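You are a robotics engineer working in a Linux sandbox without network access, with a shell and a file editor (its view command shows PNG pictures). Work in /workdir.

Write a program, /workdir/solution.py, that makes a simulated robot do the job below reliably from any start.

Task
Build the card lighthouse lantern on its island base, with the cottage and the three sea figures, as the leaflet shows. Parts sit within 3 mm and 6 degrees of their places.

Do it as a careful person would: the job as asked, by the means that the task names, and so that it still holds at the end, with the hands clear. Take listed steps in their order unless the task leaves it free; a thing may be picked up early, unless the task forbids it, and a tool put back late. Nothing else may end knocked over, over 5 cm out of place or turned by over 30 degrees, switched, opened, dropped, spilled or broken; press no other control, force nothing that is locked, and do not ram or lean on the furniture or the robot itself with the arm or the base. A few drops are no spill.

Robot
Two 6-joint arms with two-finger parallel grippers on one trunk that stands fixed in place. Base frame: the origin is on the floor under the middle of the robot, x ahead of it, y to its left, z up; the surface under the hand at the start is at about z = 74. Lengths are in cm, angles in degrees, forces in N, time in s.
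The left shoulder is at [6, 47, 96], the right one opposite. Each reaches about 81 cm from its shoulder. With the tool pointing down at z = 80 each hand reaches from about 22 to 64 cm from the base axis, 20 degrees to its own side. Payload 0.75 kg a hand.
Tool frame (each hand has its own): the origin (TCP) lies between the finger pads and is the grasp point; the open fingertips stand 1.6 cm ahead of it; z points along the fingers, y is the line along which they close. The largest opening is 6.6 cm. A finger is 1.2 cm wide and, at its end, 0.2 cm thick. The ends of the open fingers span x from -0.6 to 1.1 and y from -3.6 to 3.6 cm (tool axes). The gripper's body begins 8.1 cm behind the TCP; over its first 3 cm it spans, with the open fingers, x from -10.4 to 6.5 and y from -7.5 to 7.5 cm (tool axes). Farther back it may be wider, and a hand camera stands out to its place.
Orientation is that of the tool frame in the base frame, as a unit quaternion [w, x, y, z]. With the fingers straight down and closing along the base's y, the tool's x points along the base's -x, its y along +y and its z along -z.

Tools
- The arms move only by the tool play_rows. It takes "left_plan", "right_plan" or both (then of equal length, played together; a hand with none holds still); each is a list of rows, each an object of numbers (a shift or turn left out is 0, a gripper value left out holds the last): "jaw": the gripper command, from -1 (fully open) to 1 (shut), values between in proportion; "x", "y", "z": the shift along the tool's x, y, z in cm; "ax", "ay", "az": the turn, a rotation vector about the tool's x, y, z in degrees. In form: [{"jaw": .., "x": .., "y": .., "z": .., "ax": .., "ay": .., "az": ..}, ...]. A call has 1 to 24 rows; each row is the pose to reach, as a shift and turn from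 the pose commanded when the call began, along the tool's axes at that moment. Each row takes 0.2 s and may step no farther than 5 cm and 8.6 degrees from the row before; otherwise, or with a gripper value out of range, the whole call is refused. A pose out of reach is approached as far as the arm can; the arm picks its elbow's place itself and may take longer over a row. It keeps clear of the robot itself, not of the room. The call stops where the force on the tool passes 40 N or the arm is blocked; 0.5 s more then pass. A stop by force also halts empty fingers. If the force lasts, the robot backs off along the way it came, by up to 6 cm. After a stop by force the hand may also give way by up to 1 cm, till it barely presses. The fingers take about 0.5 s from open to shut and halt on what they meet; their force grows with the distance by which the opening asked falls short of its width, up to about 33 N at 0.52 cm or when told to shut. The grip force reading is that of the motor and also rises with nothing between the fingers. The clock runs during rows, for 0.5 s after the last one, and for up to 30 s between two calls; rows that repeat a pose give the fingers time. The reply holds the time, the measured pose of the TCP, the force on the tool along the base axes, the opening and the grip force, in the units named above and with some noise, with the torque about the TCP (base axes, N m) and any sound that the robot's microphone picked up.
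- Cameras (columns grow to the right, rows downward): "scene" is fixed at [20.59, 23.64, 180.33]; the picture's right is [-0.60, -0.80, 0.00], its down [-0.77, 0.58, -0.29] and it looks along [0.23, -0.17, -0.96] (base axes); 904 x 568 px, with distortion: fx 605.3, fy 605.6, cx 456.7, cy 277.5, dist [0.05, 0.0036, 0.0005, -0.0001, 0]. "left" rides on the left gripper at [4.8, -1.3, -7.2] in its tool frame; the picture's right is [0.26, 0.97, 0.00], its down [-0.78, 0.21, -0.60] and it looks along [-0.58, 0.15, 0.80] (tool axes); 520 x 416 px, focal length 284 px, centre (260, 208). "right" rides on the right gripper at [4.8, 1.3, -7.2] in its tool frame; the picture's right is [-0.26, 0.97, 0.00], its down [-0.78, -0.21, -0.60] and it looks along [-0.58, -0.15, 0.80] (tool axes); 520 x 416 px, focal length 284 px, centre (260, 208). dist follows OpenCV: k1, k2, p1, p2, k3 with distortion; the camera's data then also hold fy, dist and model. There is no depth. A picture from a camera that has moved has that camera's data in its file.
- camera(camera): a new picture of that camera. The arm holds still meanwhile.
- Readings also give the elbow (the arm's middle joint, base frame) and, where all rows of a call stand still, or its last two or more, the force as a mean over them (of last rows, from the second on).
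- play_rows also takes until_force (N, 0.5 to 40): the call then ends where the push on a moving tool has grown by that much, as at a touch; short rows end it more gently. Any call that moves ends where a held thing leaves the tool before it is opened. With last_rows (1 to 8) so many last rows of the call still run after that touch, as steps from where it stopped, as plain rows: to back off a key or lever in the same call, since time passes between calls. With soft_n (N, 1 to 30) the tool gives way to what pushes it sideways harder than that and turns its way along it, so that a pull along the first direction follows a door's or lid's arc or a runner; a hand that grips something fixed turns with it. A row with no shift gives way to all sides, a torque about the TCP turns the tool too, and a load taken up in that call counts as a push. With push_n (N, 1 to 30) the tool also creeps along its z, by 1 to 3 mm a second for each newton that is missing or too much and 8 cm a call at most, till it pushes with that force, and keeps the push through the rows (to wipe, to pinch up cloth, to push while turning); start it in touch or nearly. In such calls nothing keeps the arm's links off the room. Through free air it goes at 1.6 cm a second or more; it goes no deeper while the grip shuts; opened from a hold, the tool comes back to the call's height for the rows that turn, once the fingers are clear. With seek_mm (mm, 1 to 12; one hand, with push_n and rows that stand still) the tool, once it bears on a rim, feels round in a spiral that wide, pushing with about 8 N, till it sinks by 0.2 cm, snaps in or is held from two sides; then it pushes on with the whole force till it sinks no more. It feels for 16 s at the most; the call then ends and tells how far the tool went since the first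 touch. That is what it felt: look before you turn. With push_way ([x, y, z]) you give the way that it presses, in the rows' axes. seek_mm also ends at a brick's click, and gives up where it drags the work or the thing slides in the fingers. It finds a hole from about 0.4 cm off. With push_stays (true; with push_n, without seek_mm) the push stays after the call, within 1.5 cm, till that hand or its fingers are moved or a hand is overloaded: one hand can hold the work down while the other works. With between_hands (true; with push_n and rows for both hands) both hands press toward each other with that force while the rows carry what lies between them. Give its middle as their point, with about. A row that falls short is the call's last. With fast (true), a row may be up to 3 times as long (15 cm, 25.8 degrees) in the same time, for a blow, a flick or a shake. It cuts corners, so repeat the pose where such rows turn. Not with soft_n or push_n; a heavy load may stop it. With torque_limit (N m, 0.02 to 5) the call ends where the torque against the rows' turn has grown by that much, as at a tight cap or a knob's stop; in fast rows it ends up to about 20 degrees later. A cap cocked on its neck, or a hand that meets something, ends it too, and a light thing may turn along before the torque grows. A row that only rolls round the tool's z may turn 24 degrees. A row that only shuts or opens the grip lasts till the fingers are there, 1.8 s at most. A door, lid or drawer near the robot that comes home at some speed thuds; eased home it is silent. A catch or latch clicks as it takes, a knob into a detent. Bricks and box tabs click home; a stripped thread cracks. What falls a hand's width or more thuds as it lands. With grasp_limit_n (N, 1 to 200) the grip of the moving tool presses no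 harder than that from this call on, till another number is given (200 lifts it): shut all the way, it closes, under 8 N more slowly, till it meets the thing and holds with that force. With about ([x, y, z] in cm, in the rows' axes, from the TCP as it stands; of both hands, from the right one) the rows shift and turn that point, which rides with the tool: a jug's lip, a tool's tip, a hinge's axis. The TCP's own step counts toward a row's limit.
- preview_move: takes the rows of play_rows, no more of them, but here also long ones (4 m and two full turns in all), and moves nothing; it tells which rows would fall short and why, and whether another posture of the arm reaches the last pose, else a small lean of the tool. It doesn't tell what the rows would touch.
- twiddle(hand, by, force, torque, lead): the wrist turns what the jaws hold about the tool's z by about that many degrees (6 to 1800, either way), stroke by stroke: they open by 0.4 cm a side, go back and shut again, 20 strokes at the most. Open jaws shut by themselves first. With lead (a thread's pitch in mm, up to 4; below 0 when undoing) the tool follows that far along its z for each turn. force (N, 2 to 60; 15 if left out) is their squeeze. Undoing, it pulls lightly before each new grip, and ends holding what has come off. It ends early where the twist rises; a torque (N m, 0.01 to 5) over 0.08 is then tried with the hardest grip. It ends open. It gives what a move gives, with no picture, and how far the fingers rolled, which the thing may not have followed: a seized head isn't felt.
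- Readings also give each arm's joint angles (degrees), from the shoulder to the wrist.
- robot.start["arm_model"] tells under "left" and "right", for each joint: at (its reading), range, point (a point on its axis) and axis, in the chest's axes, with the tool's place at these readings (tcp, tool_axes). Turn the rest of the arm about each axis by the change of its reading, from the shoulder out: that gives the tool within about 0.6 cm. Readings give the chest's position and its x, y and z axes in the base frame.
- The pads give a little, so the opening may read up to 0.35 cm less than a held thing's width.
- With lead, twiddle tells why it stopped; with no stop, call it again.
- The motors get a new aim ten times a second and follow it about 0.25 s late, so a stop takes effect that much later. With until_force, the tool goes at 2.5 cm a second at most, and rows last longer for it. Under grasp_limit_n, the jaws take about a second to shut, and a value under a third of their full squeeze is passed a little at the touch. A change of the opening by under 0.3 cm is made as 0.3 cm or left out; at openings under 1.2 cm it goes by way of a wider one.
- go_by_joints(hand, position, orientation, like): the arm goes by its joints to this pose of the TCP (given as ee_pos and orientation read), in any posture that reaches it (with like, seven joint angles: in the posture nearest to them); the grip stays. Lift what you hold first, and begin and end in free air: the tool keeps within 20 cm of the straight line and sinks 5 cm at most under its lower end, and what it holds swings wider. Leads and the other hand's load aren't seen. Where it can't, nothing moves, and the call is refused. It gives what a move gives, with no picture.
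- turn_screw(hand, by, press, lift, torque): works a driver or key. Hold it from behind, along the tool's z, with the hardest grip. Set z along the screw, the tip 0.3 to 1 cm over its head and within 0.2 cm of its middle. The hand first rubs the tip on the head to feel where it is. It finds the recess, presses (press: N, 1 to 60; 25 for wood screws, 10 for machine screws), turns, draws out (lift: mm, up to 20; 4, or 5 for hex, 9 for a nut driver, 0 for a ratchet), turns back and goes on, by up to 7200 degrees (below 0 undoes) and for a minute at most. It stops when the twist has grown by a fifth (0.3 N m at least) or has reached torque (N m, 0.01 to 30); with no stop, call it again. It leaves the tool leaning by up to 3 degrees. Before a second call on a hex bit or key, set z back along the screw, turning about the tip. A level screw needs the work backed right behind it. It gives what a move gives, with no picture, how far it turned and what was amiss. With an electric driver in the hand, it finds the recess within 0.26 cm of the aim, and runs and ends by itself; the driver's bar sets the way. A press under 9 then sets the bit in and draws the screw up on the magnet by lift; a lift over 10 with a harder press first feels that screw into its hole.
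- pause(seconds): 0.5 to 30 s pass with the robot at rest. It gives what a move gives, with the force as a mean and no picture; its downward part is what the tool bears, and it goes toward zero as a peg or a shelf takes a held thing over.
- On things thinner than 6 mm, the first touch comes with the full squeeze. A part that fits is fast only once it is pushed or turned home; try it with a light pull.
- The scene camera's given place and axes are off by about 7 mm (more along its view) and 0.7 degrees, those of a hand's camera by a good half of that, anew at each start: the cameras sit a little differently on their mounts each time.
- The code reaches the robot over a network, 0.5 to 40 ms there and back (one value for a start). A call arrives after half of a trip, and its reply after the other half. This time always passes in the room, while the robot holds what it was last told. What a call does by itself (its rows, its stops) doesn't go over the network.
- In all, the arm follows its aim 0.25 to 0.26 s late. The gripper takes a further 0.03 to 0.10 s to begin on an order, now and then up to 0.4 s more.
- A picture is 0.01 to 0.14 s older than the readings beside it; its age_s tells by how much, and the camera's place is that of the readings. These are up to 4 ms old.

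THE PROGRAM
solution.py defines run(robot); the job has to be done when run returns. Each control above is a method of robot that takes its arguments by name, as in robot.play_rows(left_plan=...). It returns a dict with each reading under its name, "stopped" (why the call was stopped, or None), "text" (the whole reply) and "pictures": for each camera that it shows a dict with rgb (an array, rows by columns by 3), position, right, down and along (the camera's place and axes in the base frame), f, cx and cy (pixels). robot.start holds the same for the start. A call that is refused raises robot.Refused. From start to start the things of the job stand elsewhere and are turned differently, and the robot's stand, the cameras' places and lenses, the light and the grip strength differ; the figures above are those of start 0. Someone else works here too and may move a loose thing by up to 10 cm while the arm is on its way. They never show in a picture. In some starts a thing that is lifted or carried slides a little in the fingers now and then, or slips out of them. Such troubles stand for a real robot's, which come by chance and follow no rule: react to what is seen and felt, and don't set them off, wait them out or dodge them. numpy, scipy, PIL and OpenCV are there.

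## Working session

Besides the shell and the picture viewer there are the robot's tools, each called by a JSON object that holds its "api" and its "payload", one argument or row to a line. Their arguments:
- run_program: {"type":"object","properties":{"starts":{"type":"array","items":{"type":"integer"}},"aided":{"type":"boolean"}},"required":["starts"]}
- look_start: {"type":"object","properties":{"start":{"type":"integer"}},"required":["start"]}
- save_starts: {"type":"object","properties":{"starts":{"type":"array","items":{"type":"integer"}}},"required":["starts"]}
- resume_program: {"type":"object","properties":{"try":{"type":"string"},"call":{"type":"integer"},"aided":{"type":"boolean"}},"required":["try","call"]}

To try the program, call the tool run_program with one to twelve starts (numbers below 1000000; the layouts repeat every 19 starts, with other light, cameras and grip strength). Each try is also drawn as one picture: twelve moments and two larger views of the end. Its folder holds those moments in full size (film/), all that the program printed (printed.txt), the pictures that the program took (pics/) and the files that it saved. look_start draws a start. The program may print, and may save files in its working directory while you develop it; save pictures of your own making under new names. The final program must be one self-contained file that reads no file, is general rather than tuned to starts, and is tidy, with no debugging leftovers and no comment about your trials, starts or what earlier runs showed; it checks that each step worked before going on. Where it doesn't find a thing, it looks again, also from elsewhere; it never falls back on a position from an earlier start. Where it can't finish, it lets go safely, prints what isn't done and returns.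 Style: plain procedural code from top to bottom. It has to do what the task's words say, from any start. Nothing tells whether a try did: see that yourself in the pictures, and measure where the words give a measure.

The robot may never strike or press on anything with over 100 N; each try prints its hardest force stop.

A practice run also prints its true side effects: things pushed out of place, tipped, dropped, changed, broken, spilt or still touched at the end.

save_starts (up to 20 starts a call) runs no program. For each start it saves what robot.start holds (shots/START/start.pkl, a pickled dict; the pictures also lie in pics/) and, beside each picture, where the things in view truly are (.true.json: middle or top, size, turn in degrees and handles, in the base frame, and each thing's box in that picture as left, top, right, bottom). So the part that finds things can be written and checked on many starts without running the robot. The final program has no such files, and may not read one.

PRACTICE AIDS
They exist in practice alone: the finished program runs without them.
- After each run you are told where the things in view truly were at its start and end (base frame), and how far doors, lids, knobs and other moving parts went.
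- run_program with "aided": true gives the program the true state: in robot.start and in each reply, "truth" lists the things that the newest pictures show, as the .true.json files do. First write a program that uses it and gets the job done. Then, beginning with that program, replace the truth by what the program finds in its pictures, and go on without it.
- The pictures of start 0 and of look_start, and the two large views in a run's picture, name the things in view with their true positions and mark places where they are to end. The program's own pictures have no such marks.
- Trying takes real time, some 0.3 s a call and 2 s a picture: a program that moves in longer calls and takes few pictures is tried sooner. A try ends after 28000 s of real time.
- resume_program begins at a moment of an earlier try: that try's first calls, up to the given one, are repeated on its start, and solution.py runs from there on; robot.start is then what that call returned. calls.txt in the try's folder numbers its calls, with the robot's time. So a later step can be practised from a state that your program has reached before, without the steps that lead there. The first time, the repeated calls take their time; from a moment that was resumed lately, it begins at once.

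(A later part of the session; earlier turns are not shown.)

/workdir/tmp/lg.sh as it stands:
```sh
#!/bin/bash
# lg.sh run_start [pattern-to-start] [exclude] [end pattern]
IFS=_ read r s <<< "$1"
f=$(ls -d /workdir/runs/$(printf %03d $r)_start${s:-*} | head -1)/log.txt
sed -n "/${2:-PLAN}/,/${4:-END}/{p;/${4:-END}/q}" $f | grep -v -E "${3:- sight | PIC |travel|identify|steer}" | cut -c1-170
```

```bash
cd /workdir; for s in 14 3 1; do bash tmp/lg.sh 19_$s "PLAN drum1" " sight | PIC |travel|identify|steer|watch|gripped" | cut -d' ' -f2- | sed 's/^ *//; s/(\[.*//' | cut -c1-110 | paste -sd'|' | sed 's/|PLAN/\nPLAN/g'; done
```

```text
PLAN drum1 0.27 left 25.00 [54.22 3.76 76.46]|grasp miss [-0.18 -0.07 -0.06 0.16 -0.28 0.23] |seen drum1 [0.10 -0.09 -1.48] [-0.54 -0.32 -0.51] |seen drum1 [0.01 -0.05 0.04] [-0.14 0.11 -0.40] |dived drum1 [0.04 0.01 -0.05]|lowered 0 [-0.01 0.03 -0.02]|in drum1 [-0.02 0.01 -0.02] [-41.46 54.40 56.97 -1.39 42.18 7.71] |left drum1 True [0.01 -0.00 0.04] [-0.01 -0.38 1.03] 
PLAN drum2 0.33 left 25.00 [54.23 3.76 79.06]|grasp miss [-0.00 -0.17 -0.11 0.60 0.19 0.08] |seen drum2 [0.13 -0.19 -1.57] [-0.13 -0.03 -0.88] |seen drum2 [-0.00 0.04 -0.01] [-0.06 0.06 0.26] |dived drum2 [-0.02 -0.08 -0.09]|lowered 0 [-0.06 0.12 -0.02]|in drum2 [0.00 -0.10 0.01] [-41.70 52.14 56.37 -0.29 45.16 5.70] |left drum2 True [-0.01 0.05 0.00] [-0.26 -0.23 1.30] 
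PLAN drum3 0.30 left 35.00 [54.27 3.71 81.65]|grasp miss [0.03 0.05 0.05 0.11 -0.00 -0.07] |seen drum3 [0.05 -0.07 -1.57] [-0.67 0.12 -0.63] |seen drum3 [0.01 0.00 0.14] [0.15 -0.10 -0.18] |dived drum3 [-0.00 -0.00 -0.02]|lowered 0 [0.09 0.01 0.03]|in drum3 [-0.04 -0.02 -0.02] [-37.91 45.15 68.99 -20.71 33.80 -142.81] |left drum3 True [0.01 0.02 0.06] [0.14 0.27 -0.87] 
PLAN drum4 0.35 left 35.00 [54.26 3.72 84.25]|grasp miss [0.01 0.12 -0.06 -0.56 -0.06 0.19] |seen drum4 [-0.07 -0.05 -1.52] [-0.46 -0.98 -1.74] |seen drum4 [0.00 0.01 -0.01] [-0.08 -0.06 -0.73] |dived drum4 [0.04 -0.02 -0.05]|lowered 0 [0.05 0.02 -0.06]|in drum4 [0.00 -0.05 -0.03] [-41.19 42.33 68.21 -4.09 32.90 10.70] |left drum4 True [-0.01 0.07 0.02] [0.59 -0.24 -0.53] 
PLAN drum5 0.28 left 35.00 [54.22 3.69 86.84]|TROUBLE drum5 the drum5 is not where it was
PLAN whale 2.81 right 45.00 [47.43 5.23 75.46]|grasp miss [-0.00 -0.02 -0.03 -0.11 0.04 0.03] |seen whale [0.25 0.12 -1.30] [0.98 -0.65 -0.26] |seen whale [0.01 0.02 0.02] [0.09 0.22 0.11] |dived whale [0.02 -0.00 -0.07]|lowered 0 [-0.12 -0.11 -0.72]|lowered 0 [-0.19 -0.19 -0.71]|in whale [-0.14 -0.16 -0.73] [41.71 58.14 57.43 53.01 40.69 97.92] |left whale True [0.02 0.04 0.10] [0.02 -0.17 -0.10] 
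PLAN seahorse 0.24 right 20.00 [47.34 -2.38 75.46]|grasp miss [-0.01 -0.05 0.05 -0.29 -0.17 0.07] |seen seahorse [0.08 0.14 -1.38] [0.16 -0.17 0.64] |seen seahorse [-0.02 0.02 0.03] [-0.05 0.14 0.08] |dived seahorse [-0.00 -0.07 -0.29]|lowered 0.65 [-0.12 -0.09 -0.25]|lowered 0.65 [-0.15 -0.11 0.01]|lowered 0 [-0.22 -0.09 -0.60]|lowered 0 [-0.20 -0.08 -0.60]|in seahorse [-0.17 -0.09 -0.62] [41.62 52.05 55.70 18.58 57.69 123.18] |left seahorse True [0.09 0.04 -0.00] [0.02 3.16 0.43] 
PLAN boat 0.02 right 5.00 [47.25 -10.00 75.46]|grasp miss [0.06 -0.03 0.01 -0.07 -0.05 0.09] None|seen boat [0.12 0.09 -1.11] [0.06 -0.47 0.18] None|seen boat [0.03 0.03 0.18] [0.15 0.01 -0.35] None|dived boat [0.03 0.05 0.03]|lowered 0 [0.06 0.03 0.09]|in boat [0.04 -0.00 0.01] [40.30 47.63 63.12 4.51 64.01 127.72] None|left boat True [-0.04 0.05 0.04] [-0.73 0.09 0.22] None|END
PLAN drum1 0.26 left 25.00 [54.80 4.50 76.46]|grasp miss [-0.29 -0.03 -0.05 0.11 -0.37 0.20] |seen drum1 [0.15 -0.15 -1.48] [-0.63 -0.30 -1.49] |seen drum1 [0.02 -0.02 -0.06] [0.40 0.07 -0.09] |dived drum1 [-0.03 0.01 -0.02]|lowered 0 [-0.06 0.04 -0.05]|in drum1 [-0.07 0.01 -0.07] [-39.84 54.83 56.01 -5.53 44.08 7.39] |left drum1 True [0.03 -0.01 0.03] [-0.12 -0.36 -0.31] 
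PLAN drum2 0.34 left 25.00 [54.81 4.50 79.06]|grasp miss [-0.03 -0.17 -0.06 0.21 -0.09 -0.18] |seen drum2 [0.07 0.01 -1.35] [-0.73 -0.40 0.40] |seen drum2 [0.06 -0.01 -0.04] [-0.16 -0.42 -0.00] |dived drum2 [-0.05 0.03 0.01]|lowered 0 [0.00 0.13 0.02]|in drum2 [-0.07 -0.01 -0.01] [-40.15 52.46 55.56 -4.30 46.65 4.80] |left drum2 True [0.01 -0.00 0.03] [-0.44 0.16 0.36] 
PLAN drum3 0.40 left 25.00 [54.82 4.47 81.64]|grasp miss [-0.17 0.13 -0.01 -0.21 -0.30 -0.15] |seen drum3 [0.06 -0.26 -1.43] [-0.24 -0.14 -0.78] |seen drum3 [-0.04 -0.01 -0.03] [-0.22 0.01 -0.45] |dived drum3 [0.03 -0.01 -0.05]|lowered 0 [0.04 0.03 0.10]|in drum3 [0.01 0.00 0.01] [-39.87 50.95 53.21 -5.21 51.08 7.09] |left drum3 True [-0.01 0.03 0.06] [-0.22 -0.23 0.75] 
PLAN drum4 0.37 left 35.00 [54.79 4.47 84.24]|TROUBLE drum4 the drum4 is not where it was
PLAN whale 2.17 right 35.00 [47.97 5.84 75.46]|grasp miss [0.02 -0.01 0.03 -0.09 0.14 0.20] |seen whale [0.18 0.13 -1.14] [1.09 -0.07 0.29] |seen whale [0.03 -0.02 0.08] [-0.08 0.05 0.07] |dived whale [-0.07 -0.07 -0.29]|lowered 0.65 [-0.17 -0.19 -0.32]|lowered 0.65 [-0.28 -0.29 -0.32]|seen whale [-0.30 -0.23 -0.57] [-1.14 -0.00 0.00] |seen whale [0.00 -0.05 0.06] [-0.25 0.02 0.11] |dived whale [-0.07 -0.06 -0.34]|lowered 0.65 [-0.21 -0.20 -0.33]|lowered 0.65 [-0.29 -0.36 -0.35]|seen whale [-0.29 -0.24 -0.49] [-1.16 -0.12 0.97] |dived whale [-0.04 -0.11 -0.39]|lowered 0.65 [-0.20 -0.29 -0.40]|lowered 0.65 [-0.37 -0.53 -0.38]|seen whale [-0.39 -0.50 -0.43] [-1.04 0.21 0.33] |dived whale [-0.06 -0.21 -0.48]|lowered 0.65 [-0.21 -0.38 -0.48]|lowered 0.65 [-0.33 -0.62 -0.50]|TROUBLE whale the whale does not go in
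PLAN seahorse 0.31 right 25.00 [48.04 -1.77 75.46]|grasp miss [0.01 -0.07 -0.01 -0.16 0.13 0.04] |seen seahorse [0.07 0.07 -1.39] [-0.19 0.33 0.34] |seen seahorse [-0.00 0.02 0.00] [0.33 0.00 0.31] |dived seahorse [0.02 0.03 0.01]|lowered 0 [-0.03 -0.07 -0.15]|in seahorse [-0.02 -0.05 -0.16] [40.94 51.22 59.59 22.03 54.20 119.42] |left seahorse True [0.00 0.02 0.03] [-0.39 -0.44 -0.36] 
PLAN boat 0.04 right 10.00 [48.10 -9.39 75.46]|grasp miss [-0.01 0.02 -0.05 -0.11 -0.27 -0.09] None|seen boat [0.11 0.00 -1.10] [-0.41 -0.44 0.24] None|seen boat [0.02 0.01 -0.01] [-0.10 0.18 -0.12] None|dived boat [0.02 -0.05 -0.01]|lowered 0 [0.08 0.02 0.08]|in boat [0.06 -0.01 0.00] [39.07 46.71 65.41 7.88 61.63 124.68] None|left boat True [-0.02 0.05 0.03] [-0.45 -0.08 0.01] None|END
PLAN drum1 0.37 left 35.00 [54.26 3.80 76.46]|grasp miss [-0.23 -0.00 -0.10 0.03 -0.30 -0.00] |seen drum1 [0.28 -0.12 -1.38] [-0.66 -0.49 4.08] |seen drum1 [-0.02 0.01 0.07] [0.26 0.10 0.37] |dived drum1 [0.01 -0.02 0.05]|lowered 0 [-0.01 0.04 0.01]|in drum1 [0.00 -0.01 -0.00] [-47.77 53.43 62.49 32.38 38.01 -57.83] |left drum1 True [-0.01 0.03 0.02] [-0.13 -0.57 0.70] 
PLAN drum2 0.33 left 25.00 [54.24 3.83 79.05]|TROUBLE drum2 the drum2 is not where it was
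PLAN whale 1.28 right 35.00 [47.45 5.26 75.46]|grasp miss [0.04 0.06 0.00 -0.24 -0.02 -0.01] |seen whale [0.33 0.05 -1.26] [1.70 -0.05 0.14] |seen whale [0.02 0.02 0.02] [-0.42 0.03 0.12] |dived whale [-0.01 -0.01 -0.05]|lowered 0 [-0.18 -0.04 -0.67]|lowered 0 [-0.20 -0.07 -0.67]|in whale [-0.16 -0.04 -0.70] [43.25 62.48 43.08 32.89 53.60 117.19] |left whale True [0.04 0.02 0.09] [-0.35 -0.07 -0.05] 
PLAN seahorse 0.24 right 20.00 [47.39 -2.36 75.46]|grasp miss [-0.02 -0.05 0.06 0.22 0.13 0.10] |seen seahorse [0.04 0.05 -1.25] [-0.82 0.84 -0.04] |seen seahorse [0.04 0.02 -0.01] [0.42 -0.01 0.33] |dived seahorse [-0.00 0.03 -0.00]|lowered 0 [0.06 0.02 -0.03]|in seahorse [0.06 0.02 -0.05] [41.87 54.26 51.61 16.19 62.94 125.02] |left seahorse True [-0.01 -0.06 -0.01] [-0.50 -0.40 -0.27] 
PLAN boat 0.02 right 5.00 [47.33 -9.97 75.46]|grasp miss [0.03 0.04 -0.02 0.09 0.24 0.23] None|seen boat [0.05 0.08 -1.07] [0.11 0.33 -0.30] None|seen boat [0.03 -0.01 -0.08] [0.25 -0.26 -0.17] None|dived boat [-0.05 -0.00 -0.08]|lowered 0 [-0.02 -0.01 0.05]|in boat [-0.04 -0.03 -0.02] [40.29 49.97 58.40 3.08 69.72 128.32] None|left boat True [0.03 0.05 0.02] [-0.50 0.03 0.03] None|END
```

```bash
cd /workdir; ls; ls dev tmp | head -120; wc -l dev/*.py
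```

```text
dev
pics
runs
shots
solution.py
start0
tmp
dev:
build.py
calib.py
core.py
full.py
hooks.py
kin0.py
lib0.py
m_all.py
m_rep.py
m_survey.py
p0_head.py
p1_shapes.py
p1b_dims.py
p2_vision.py
p3_arm.py
p4_belief.py
p5_plan.py
p6_grasp.py
p7_work.py
p9_main.py
p9_run.py

tmp:
a.png
b.png
b1.py
ba.py
cmp.py
coast.py
col.py
crop.py
e1.py
e2.py
f1.py
f2.py
g.py
g1.py
k1.py
k2.py
k3.py
k4.py
k5.py
l1.py
l2.py
lay.py
leaf.png
lg.sh
m1.png
m2.png
m2.py
m3.png
mont.py
mounts.pk
o1
o2
ortho.py
p2_old.py
pk.py
plot.py
poses4.pk
s1.py
sfm.py
sheet.py
t1.py
v1.py
w1.pk
w1.py
w2.pk
w2.py
w3.py
w4.pk
w4.py
w5.pk
w5.py
w6.py
w7.py
w8.pk
w8.py
zoom.py
   11 dev/build.py
   70 dev/calib.py
   31 dev/core.py
   46 dev/full.py
   40 dev/hooks.py
   51 dev/kin0.py
   35 dev/lib0.py
   21 dev/m_all.py
   23 dev/m_rep.py
    5 dev/m_survey.py
   68 dev/p0_head.py
  115 dev/p1_shapes.py
  168 dev/p1b_dims.py
  244 dev/p2_vision.py
  181 dev/p3_arm.py
  283 dev/p4_belief.py
  175 dev/p5_plan.py
  153 dev/p6_grasp.py
  220 dev/p7_work.py
   11 dev/p9_main.py
   32 dev/p9_run.py
 1983 total
```

```bash
cd /workdir/dev; cat p0_head.py p1_shapes.py; cut -c1-220 p1b_dims.py
```

```text
"""Build the card lighthouse lantern: cottage, tower and sea figures, in the leaflet's order.

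Lengths are in cm, angles in degrees, and a pose is a 4 x 4 matrix.  Every part is found by fitting a
model of its shape to the pictures, and is steered to its seat by the camera of the hand that holds it.
"""
import cv2
import numpy as np
from numpy.lib.stride_tricks import sliding_window_view
from scipy.ndimage import gaussian_filter1d
from scipy.spatial import ConvexHull
from scipy.spatial.transform import Rotation

inv, norm = np.linalg.inv, np.linalg.norm
X, Y, Z = np.eye(3)


# ---------------------------------------------------------------- poses

def pose(shift=(0, 0, 0), turn=(0, 0, 0)):
    """The pose of a shift and a rotation vector."""
    T = np.eye(4)
    T[:3, :3] = cv2.Rodrigues(np.radians(np.array(turn, float)))[0]
    T[:3, 3] = shift
    return T


def apply(T, points):
    return np.asarray(points, float) @ T[:3, :3].T + T[:3, 3]


def turn_of(R):
    return np.degrees(Rotation.from_matrix(R[:3, :3]).as_rotvec())


def gap(A, B):
    """Shift and turn, along the base axes, that take pose B to pose A."""
    return np.r_[A[:3, 3] - B[:3, 3], turn_of(A[:3, :3] @ B[:3, :3].T)]


def nudged(T, step):
    """Pose T after a shift and a turn about its own origin, both along the base axes."""
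    return pose(T[:3, 3] + step[:3], step[3:]) @ pose(-T[:3, 3]) @ T


def about(origin, pivot):
    """Turns a small motion about an origin into the same motion about a pivot."""
    H = np.eye(6)
    H[:3, 3:] = np.radians(np.cross(np.eye(3), pivot - origin)).T
    return H


def unit(v):
    return v / (norm(v, axis=-1, keepdims=True) + 1e-12)


def angle(a, b):
    return np.degrees(np.arctan2(norm(np.cross(a, b)), np.dot(a, b)))


def swing(a, b):
    """The shortest rotation vector from direction a to direction b."""
    return unit(np.cross(a, b)) * angle(a, b)


def heading(v):
    return np.degrees(np.arctan2(v[1], v[0]))


# ---------------------------------------------------------------- shapes of the kit and the gripper

PAINT = dict(
    backdrop=(170, 165, 155), table=(200, 172, 136), mat=(81, 107, 96), wood=(192, 168, 131),
    paper=(235, 235, 217), sea=(116, 154, 194), foam=(220, 228, 226), sand=(219, 215, 168),
    side=(58, 80, 116), tan=(192, 178, 150), lining=(147, 137, 108), slot=(30, 34, 42), hole=(0, 0, 0),
    red=(180, 84, 68), white=(200, 202, 187), navy=(65, 69, 100), yellow=(228, 197, 84),
    orange=(290, 200, 68), gable=(128, 155, 178), wall=(195, 197, 180), pane=(195, 180, 122),
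    frame=(80, 85, 115), pale=(148, 168, 199), whale=(56, 66, 127), ochre=(190, 173, 100),
    amber=(172, 125, 47), sail=(206, 213, 204), brick=(136, 61, 46), cut=(178, 166, 139), finger=(52, 51, 46))
PAINT_NAMES = list(PAINT)
COLOURS = np.array(list(PAINT.values()), np.float32)


def triangles(corners):
    """Cut a flat polygon into triangles by clipping its ears."""
    P = np.array(corners, float)
    up = np.cross(P, np.roll(P, -1, 0)).sum(0)
    out = []
    while len(P) > 3:
        for i in range(len(P)):
            ear = P[[i - 1, i, (i + 1) % len(P)]]
            sides = np.roll(ear, -1, 0) - ear
            inside = (np.cross(sides, P[:, None] - ear) @ up > 1e-9).all(1)
            if np.cross(sides[0], sides[1]) @ up > 0 and not inside.any():
                break
        out.append(ear)
        P = np.delete(P, i, 0)
    return out + [P]


def flat(corners, paint):
    return [(t, paint) for t in triangles(corners)]


def band(low, high, paint):
    """The faces between two closed loops of equally many points."""
    return [(np.array(t, float), paint) for i in range(len(low))
            for t in ((low[i - 1], low[i], high[i]), (low[i - 1], high[i], high[i - 1]))]


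def level(points, z):
    return [(x, y, z) for x, y in points]


def oblong(x0, x1, y0, y1):
    return [(x0, y0), (x1, y0), (x1, y1), (x0, y1)]


def block(x0, x1, y0, y1, z0, z1, paint, top=None):
    low, high = level(oblong(x0, x1, y0, y1), z0), level(oblong(x0, x1, y0, y1), z1)
    return band(low, high, paint) + flat(high, top or paint)


def ring(radius, z, count=32):
    a = np.arange(count) * 2 * np.pi / count
    return np.c_[radius * np.cos(a), radius * np.sin(a), np.full(count, z)]


def lathe(profile):
    """A round body from (radius, height, paint of the stretch that ends here)."""
    return [face for (r0, z0, _), (r1, z1, paint) in zip(profile, profile[1:])
            for face in band(ring(r0, z0), ring(r1, z1), paint)]


def card(outline, paint, back, prints):
    """A 2 mm card that stands in its y-z plane; outlines are drawn as seen from the front (-x)."""
    def face(points, x):
        return [(x, -u, v) for u, v in points]
    faces = flat(face(outline, -.1), paint) + flat(face(outline, .1), back)
    faces += band(face(outline, -.1), face(outline, .1), 'cut')
    for layer, (points, ink) in enumerate(prints):
        for side in (-1, 1) if back == paint else (-1,):
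            faces += flat(face(points, side * (.101 + .0004 * layer)), ink)
    return faces


def mirrored(half):
    return list(half) + [(-u, v) for u, v in half[::-1] if u]


def moved(faces, T):
    return [(apply(T, t), paint) for t, paint in faces]


def mesh(faces, spacing=.1):
    """Triangles with their paints, and points along all the edges that can show in a picture."""
    faces = [(t, p) for t, p in faces if norm(np.cross(t[1] - t[0], t[2] - t[0])) > 1e-7]
    tris = np.array([t for t, _ in faces])
    paint = np.array([PAINT_NAMES.index(p) for _, p in faces])
    normals = unit(np.cross(tris[:, 1] - tris[:, 0], tris[:, 2] - tris[:, 0]))
    users = {}
    for k, corners in enumerate(np.round(tris, 4).tolist()):
        for i in range(3):
            users.setdefault(tuple(sorted((tuple(corners[i - 1]), tuple(corners[i - 2])))), []).append((k, i))
    edges, sharp, points, edge_of = [], [], [], []
    for (a, b), used in users.items():
        (k, i), (m, j) = used[0], used[-1]
        bend = abs(normals[k] @ normals[m])
        marked = len(used) != 2 or paint[k] != paint[m] or bend < .6
        if marked or bend < .9999:
            count = int(np.ceil(norm(np.subtract(b, a)) / spacing))
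            points.append(a + np.outer((np.arange(count) + .5) / count, np.subtract(b, a)))
            edge_of += [len(edges)] * count
            edges.append((a, b, tris[k, i], tris[m, j]))
            sharp.append(marked)
    corners = tris.reshape(-1, 3)
    centre = (corners.min(0) + corners.max(0)) / 2
    return dict(tris=tris, paint=paint, normals=normals, edges=np.array(edges), sharp=np.array(sharp),
                points=np.vstack(points), edge_of=np.array(edge_of), centre=centre,
                radius=norm(corners - centre, axis=1).max())


@@SHAPES@@

TABLE, MAT = 74., 74.9
DECK = 1.56
ISLAND = (6.65, 12.05)
MAT_EDGES = (-20.47, 11.4, -32.92, 32.93)
CORNER = dict(i=0.03, o=.73, l=2.2, h=.73)
SPIGOT = (2.2, 6.22)
GABLE_SLOTS = ((2.38, -2.44), (2.38, -7.96))
FIGURE_SLOTS = dict(whale=(-4.615, 7.615), seahorse=(-4.615, 0.), boat=(-4.615, -7.615))
COAST = [(6.65, 10.12), (5.75, 10.77), (4.56, 10.84), (4.11, 11.24), (3.36, 11.58), (2.63, 11.63), (1.88, 11.36), (1.1, 10.8), (0.2, 10.78), (-0.46, 10.5), (-1.04, 9.82), (-1.42, 9.01), (-1.75, 7.35), (-1.81, 5.93), (-2.
DRUMS = (3., 2.8, 2.6, 2.4, 2.2)
DRUM = dict(h=2.585, top=3.2, taper=.184, wall=.415, bevel=.15, drop=.14, rim=.36, s0=2.6, h0=.6)
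SLOT = dict(w=.225, l=1.44, w2=.125, l2=1.34, d1=.05, d2=.15)
TAB = [(-1.6, 1), (-1.3, 1), (-1.3, .1), (-1.22, 0), (1.22, 0), (1.3, .1), (1.3, 1), (1.6, 1)]
GALLERY = dict(socket=1.65, foot=2.05, r=2.83, z1=.73, deck=.92, ring=1.665, ring2=1.52, well=1.275, zr=1.51, zr1=1.37, floor=.92, ri=2.586, ro=2.84, z2=1.8, top=1.97)
LIGHT = dict(r=1.2, h=1.95, b=.11, f0=.25, f1=.39, z1=2.26, f2=.25, z2=2.82, top=3.1)
GLAZING = dict(inner=1.69, lower=1.69, low=.74, high=3.2, r=1.995, top=3.95)
DOME = dict(plug=1.64, b=.13, z0=.55, r=2.3, z1=1.38, neck=.31, z2=2.85, ball=.47, z3=3.41, cap=.32, top=3.77)
ROOF = dict(half=3.26, rise=2.55, tx=.09, tz=.13, ridge=2.82, chimney=.705, length=4.14, top=4.98)
GABLE = [(1.22, 0), (1.3, .1), (1.3, 1), (2.79, 1), (2.79, 5), (2.2, 5.46), (2.14, 5.35), (2.14, 2.97), (1.86, 2.97),
         (1.85, 5.4), (1.55, 5.96), (0, 7.17)]
WALL = [(2.52, 0), (2.62, .4), (2.62, 2), (2.89, 2), (2.89, .4), (3., 0), (3.61, 0), (3.61, 4)]
WHALE = [(3.02, 4.22), (-1.97, 4.6), (-2.61, 2.78), (-2.52, 2.07)]
SEAHORSE = [(1.34, 4.17), (.86, 5.85), (.36, 6.3), (-.4, 6.34), (-1.59, 5.26)]
BOAT = [(2.58, 2.57), (.35, 6.24), (.1, 6.34), (-.75, 6.07), (-2.28, 2.48)]
WHALE_PRINT = [(-2.5, 2.7), (-2.3, 2.1), (-1.7, 1.65), (-.7, 1.45), (.9, 1.57), (1.85, 2.05), (2.25, 2.8), (2.18, 3.4), (2.8, 4.1), (2.05, 3.88), (1.4, 4.12), (1.98, 3.4), (1.65, 2.8), (.95, 2.62), (.3, 2.9), (-.5, 3.55)
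SEAHORSE_PRINT = [(.5, 2.), (.65, 3.4), (.5, 4.4), (.85, 5.2), (.45, 6.05), (-.35, 6.15), (-1.35, 5.25), (-1.3, 5.05), (-.4, 5.4), (.05, 5.2), (-.55, 4.4), (-.68, 3.8), (-.4, 3.1), (.15, 2.4)]
BOAT_PRINT = [(-2.15, 2.43), (-1.62, 1.55), (1.62, 1.55), (2.38, 2.43), (.18, 2.43), (.18, 6.1), (.02, 6.1), (.02, 2.43)]
HOLDER = dict(w=.857, l=1.9, long=4.2, h=.9)
LEAFLET = dict(x=13.6, y0=-21.3, y1=21.3, dx=12.4, z0=-.8, z1=26.5)
FINGER = [[-.122, .848, .012, .2, 1.54], [-2.102, 1.956, .551, 2.636, -4.]]
PALM = [(-2.2, 2.2, -7.6, 7.6, -10., -7.3), (-3.4, 3.4, -7.6, 7.6, -10.6, -9.6), (-10.4, -3., -2.3, 2.3, -13.8, -8.6),
        (2., 6.5, -2.5, 2.5, -9.4, -7.), (-3.6, 3., -3., 3., -23., -10.)]
KNUCKLE = dict(x=2.55, z=-5.82, r=.8, y0=.585, y1=2.8)
@@SPLIT@@

def slot_faces(T):
    loops = [level(oblong(-w, w, -h, h), z) for w, h, z in (
        (SLOT['w'], SLOT['l'], DECK + .009), (SLOT['w'], SLOT['l'], DECK - SLOT['d1']),
        (SLOT['w2'], SLOT['l2'], DECK - SLOT['d2']), (SLOT['w2'], SLOT['l2'], .1))]
    faces = flat(loops[0], 'hole') + flat(loops[3], 'slot')
    for k, paint in enumerate(('slot', 'tan', 'slot')):
        faces += band(loops[k], loops[k + 1], paint)
    return moved(faces, T)


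def spigot_profile(radius, z, top):
    return [(radius, z, 'tan'), (radius, top - DRUM['drop'], 'tan'), (radius - DRUM['bevel'], top, 'tan'), (0, top, 'tan')]


def island_faces():
    (a, b), c = ISLAND, CORNER
    faces = block(-a, a, -b, b, 0, DECK, 'side', 'sea')
    if len(COAST):
        coast = np.array(COAST)
        inward = unit(np.roll(coast, -1, 0) - np.roll(coast, 1, 0))[:, ::-1] * [-1, 1]
        beach = coast + .13 * inward
        beach[[0, -1], 0] = a
        faces += flat(level(coast, DECK + .003), 'foam') + flat(level(beach, DECK + .006), 'sand')
    faces += moved(lathe(spigot_profile(DRUM['s0'], DECK, DECK + DRUM['h0'])), pose((*SPIGOT, 0)))
    for spot in GABLE_SLOTS:
        faces += slot_faces(pose((*spot, 0), 90 * Z))
    for spot in FIGURE_SLOTS.values():
        faces += slot_faces(pose((*spot, 0)))
    for sx in (-1, 1):
        for sy in (-1, 1):
            corner = [(sx * (a + u), sy * (b + v)) for u, v in
                      ((c['i'], c['i']), (-c['l'], c['i']), (-c['l'], c['o']), (c['o'], c['o']), (c['o'], -c['l']), (c['i'], -c['l']))]
            faces += band(level(corner, 0), level(corner, c['h']), 'wood') + flat(level(corner, c['h']), 'wood')
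    return faces


def drum_faces(radius, paint):
    top = radius - DRUM['taper']
    return lathe([(0, 2.2, ''), (radius - DRUM['rim'] - .15, 2.2, 'lining'), (radius - DRUM['rim'], 0, 'lining'), (radius, 0, 'lining'), (top, DRUM['h'], paint),
                  (top - DRUM['wall'], DRUM['h'], paint)] + spigot_profile(top - DRUM['wall'], DRUM['h'], DRUM['top'])[1:])


def painted(profile, paint):
    return lathe([(r, z, paint) for r, z in profile])


def gallery_faces():
    g = GALLERY
    return painted([(0, .65), (g['socket'], .65), (g['socket'], 0), (g['foot'], 0), (g['r'], g['z1']), (g['r'], g['deck']), (g['ring'], g['deck']), (g['ring'], g['zr1']),
                    (g['ring2'], g['zr']), (g['well'], g['zr']), (g['well'], g['floor']), (0, g['floor'])], 'navy') + painted(
        [(g['ri'], g['z2']), (g['ro'], g['z2']), (g['ro'], g['top']), (g['ri'], g['top']), (g['ri'], g['z2'])], 'white')


def light_faces():
    g = LIGHT
    return painted([(0, 0), (g['r'] - g['b'], 0), (g['r'], g['b']), (g['r'], g['h']), (0, g['h'])], 'yellow') + painted(
        [(g['f0'], g['h'] + .005), (g['f1'], g['z1']), (g['f2'], g['z2']), (0, g['top'])], 'orange')


def glazing_faces():
    g = GLAZING
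    return [f for i, z0, z1 in ((g['lower'], 0, g['low']), (g['inner'], g['high'], g['top']))
            for f in painted([(i, z0), (g['r'], z0), (g['r'], z1), (i, z1), (i, z0)], 'navy')]


def dome_faces():
    g = DOME
    return painted([(0, 0), (g['plug'] - g['b'], 0), (g['plug'], g['b']), (g['plug'], g['z0']), (g['r'], g['z0']), (g['r'], g['z1']), (g['neck'], g['z2']),
                    (g['ball'], g['z3']), (g['cap'], g['top']), (0, g['top'])], 'red')


def roof_faces():
    w, c = ROOF['half'], ROOF['chimney']
    section = mirrored([(w, 0), (w + ROOF['tx'], ROOF['tz']), (0, ROOF['ridge'])]) + [(0, ROOF['rise'])]
    ends = [[(u, y, v) for u, v in section] for y in (-ROOF['length'], ROOF['length'])]
    eave = ROOF['ridge'] - c * (ROOF['ridge'] - ROOF['tz']) / (w + ROOF['tx']) + .005
    foot = [(-c, -c, eave), (0, -c, ROOF['ridge'] + .005), (c, -c, eave), (c, c, eave), (0, c, ROOF['ridge'] + .005), (-c, c, eave)]
    head = [(x, y, ROOF['top']) for x, y, _ in foot]
    return band(*ends, 'navy') + flat(ends[0], 'navy') + flat(ends[1], 'navy') + band(foot, head, 'red') + flat(head, 'red')


def window(u, v):
    return [(oblong(u - .54, u + .54, v - .56, v + .56), 'frame')] + [
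        (oblong(u + a - .21, u + a + .21, v + b - .22, v + b + .22), 'pane') for a in (-.245, .245) for b in (-.255, .255)]


def finger_faces(side):
    tip, root = [level(oblong(x0, x1, side * y0, side * y1), z) for x0, x1, y0, y1, z in FINGER]
    return flat(tip, 'finger') + band(tip, root, 'finger')


def knuckle_faces(side):
    k = KNUCKLE
    bow = [(k['x'] + k['r'] * np.cos(a), k['z'] + k['r'] * np.sin(a)) for a in np.radians(np.arange(-90, 91, 30))]
    section = [(-2.12, -4.), (-3.1, -7.3), (1.7, -7.3)] + bow + [(1.9, -4.)]
    ends = [[(x, side * y, z) for x, z in section] for y in (k['y0'], k['y1'])]
    return band(*ends, 'finger') + flat(ends[0], 'finger') + flat(ends[1], 'finger')


def leaflet_faces():
    x0, x1, y0, y1 = LEAFLET['x'], LEAFLET['x'] + LEAFLET['dx'], LEAFLET['y0'], LEAFLET['y1']
    z0, z1 = LEAFLET['z0'], LEAFLET['z1']
    return flat([(x0, y0, z0), (x0, y1, z0), (x1, y1, z1), (x1, y0, z1)], 'paper')


FACES = dict(
    table=lambda: flat(level(oblong(24, 110, -70, 90), TABLE), 'table'),
    mat=lambda: block(*MAT_EDGES, TABLE - MAT, 0, 'wood', 'mat'),
    island=island_faces,
    leaflet=leaflet_faces,
    drum1=lambda: drum_faces(DRUMS[0], 'red'),
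    drum2=lambda: drum_faces(DRUMS[1], 'white'),
    drum3=lambda: drum_faces(DRUMS[2], 'red'),
    drum4=lambda: drum_faces(DRUMS[3], 'white'),
    drum5=lambda: drum_faces(DRUMS[4], 'red'),
    gallery=gallery_faces,
    light=light_faces,
    glazing=glazing_faces,
    dome=dome_faces,
    roof=roof_faces,
    gable=lambda: card(mirrored(GABLE), 'gable', 'gable', window(0, 3.96)),
    wall=lambda: card(mirrored(WALL), 'wall', 'wall', window(-1.65, 2.11) + window(1.65, 2.11) + [(oblong(-.61, .61, .01, 2.65), 'brick')]),
    whale=lambda: card(TAB + WHALE, 'pale', 'lining', [(WHALE_PRINT, 'whale')]),
    seahorse=lambda: card(TAB + SEAHORSE, 'ochre', 'lining', [(SEAHORSE_PRINT, 'amber')]),
    boat=lambda: card(TAB + BOAT, 'sail', 'lining', [(BOAT_PRINT, 'brick')]),
    holder=lambda: block(-HOLDER['w'], HOLDER['w'], -HOLDER['l'], HOLDER['l'], 0, HOLDER['h'], 'wood'),
    long_holder=lambda: block(-HOLDER['w'], HOLDER['w'], -HOLDER['long'], HOLDER['long'], 0, HOLDER['h'], 'wood'),
    palm=lambda: [face for box in PALM for face in block(*box, 'finger')],
    finger_a=lambda: finger_faces(1),
    finger_b=lambda: finger_faces(-1),
    knuckle_a=lambda: knuckle_faces(1),
    knuckle_b=lambda: knuckle_faces(-1))
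SHAPES = {name: mesh(make(), dict(table=2., mat=.4, leaflet=.4).get(name, .1)) for name, make in FACES.items()}
```

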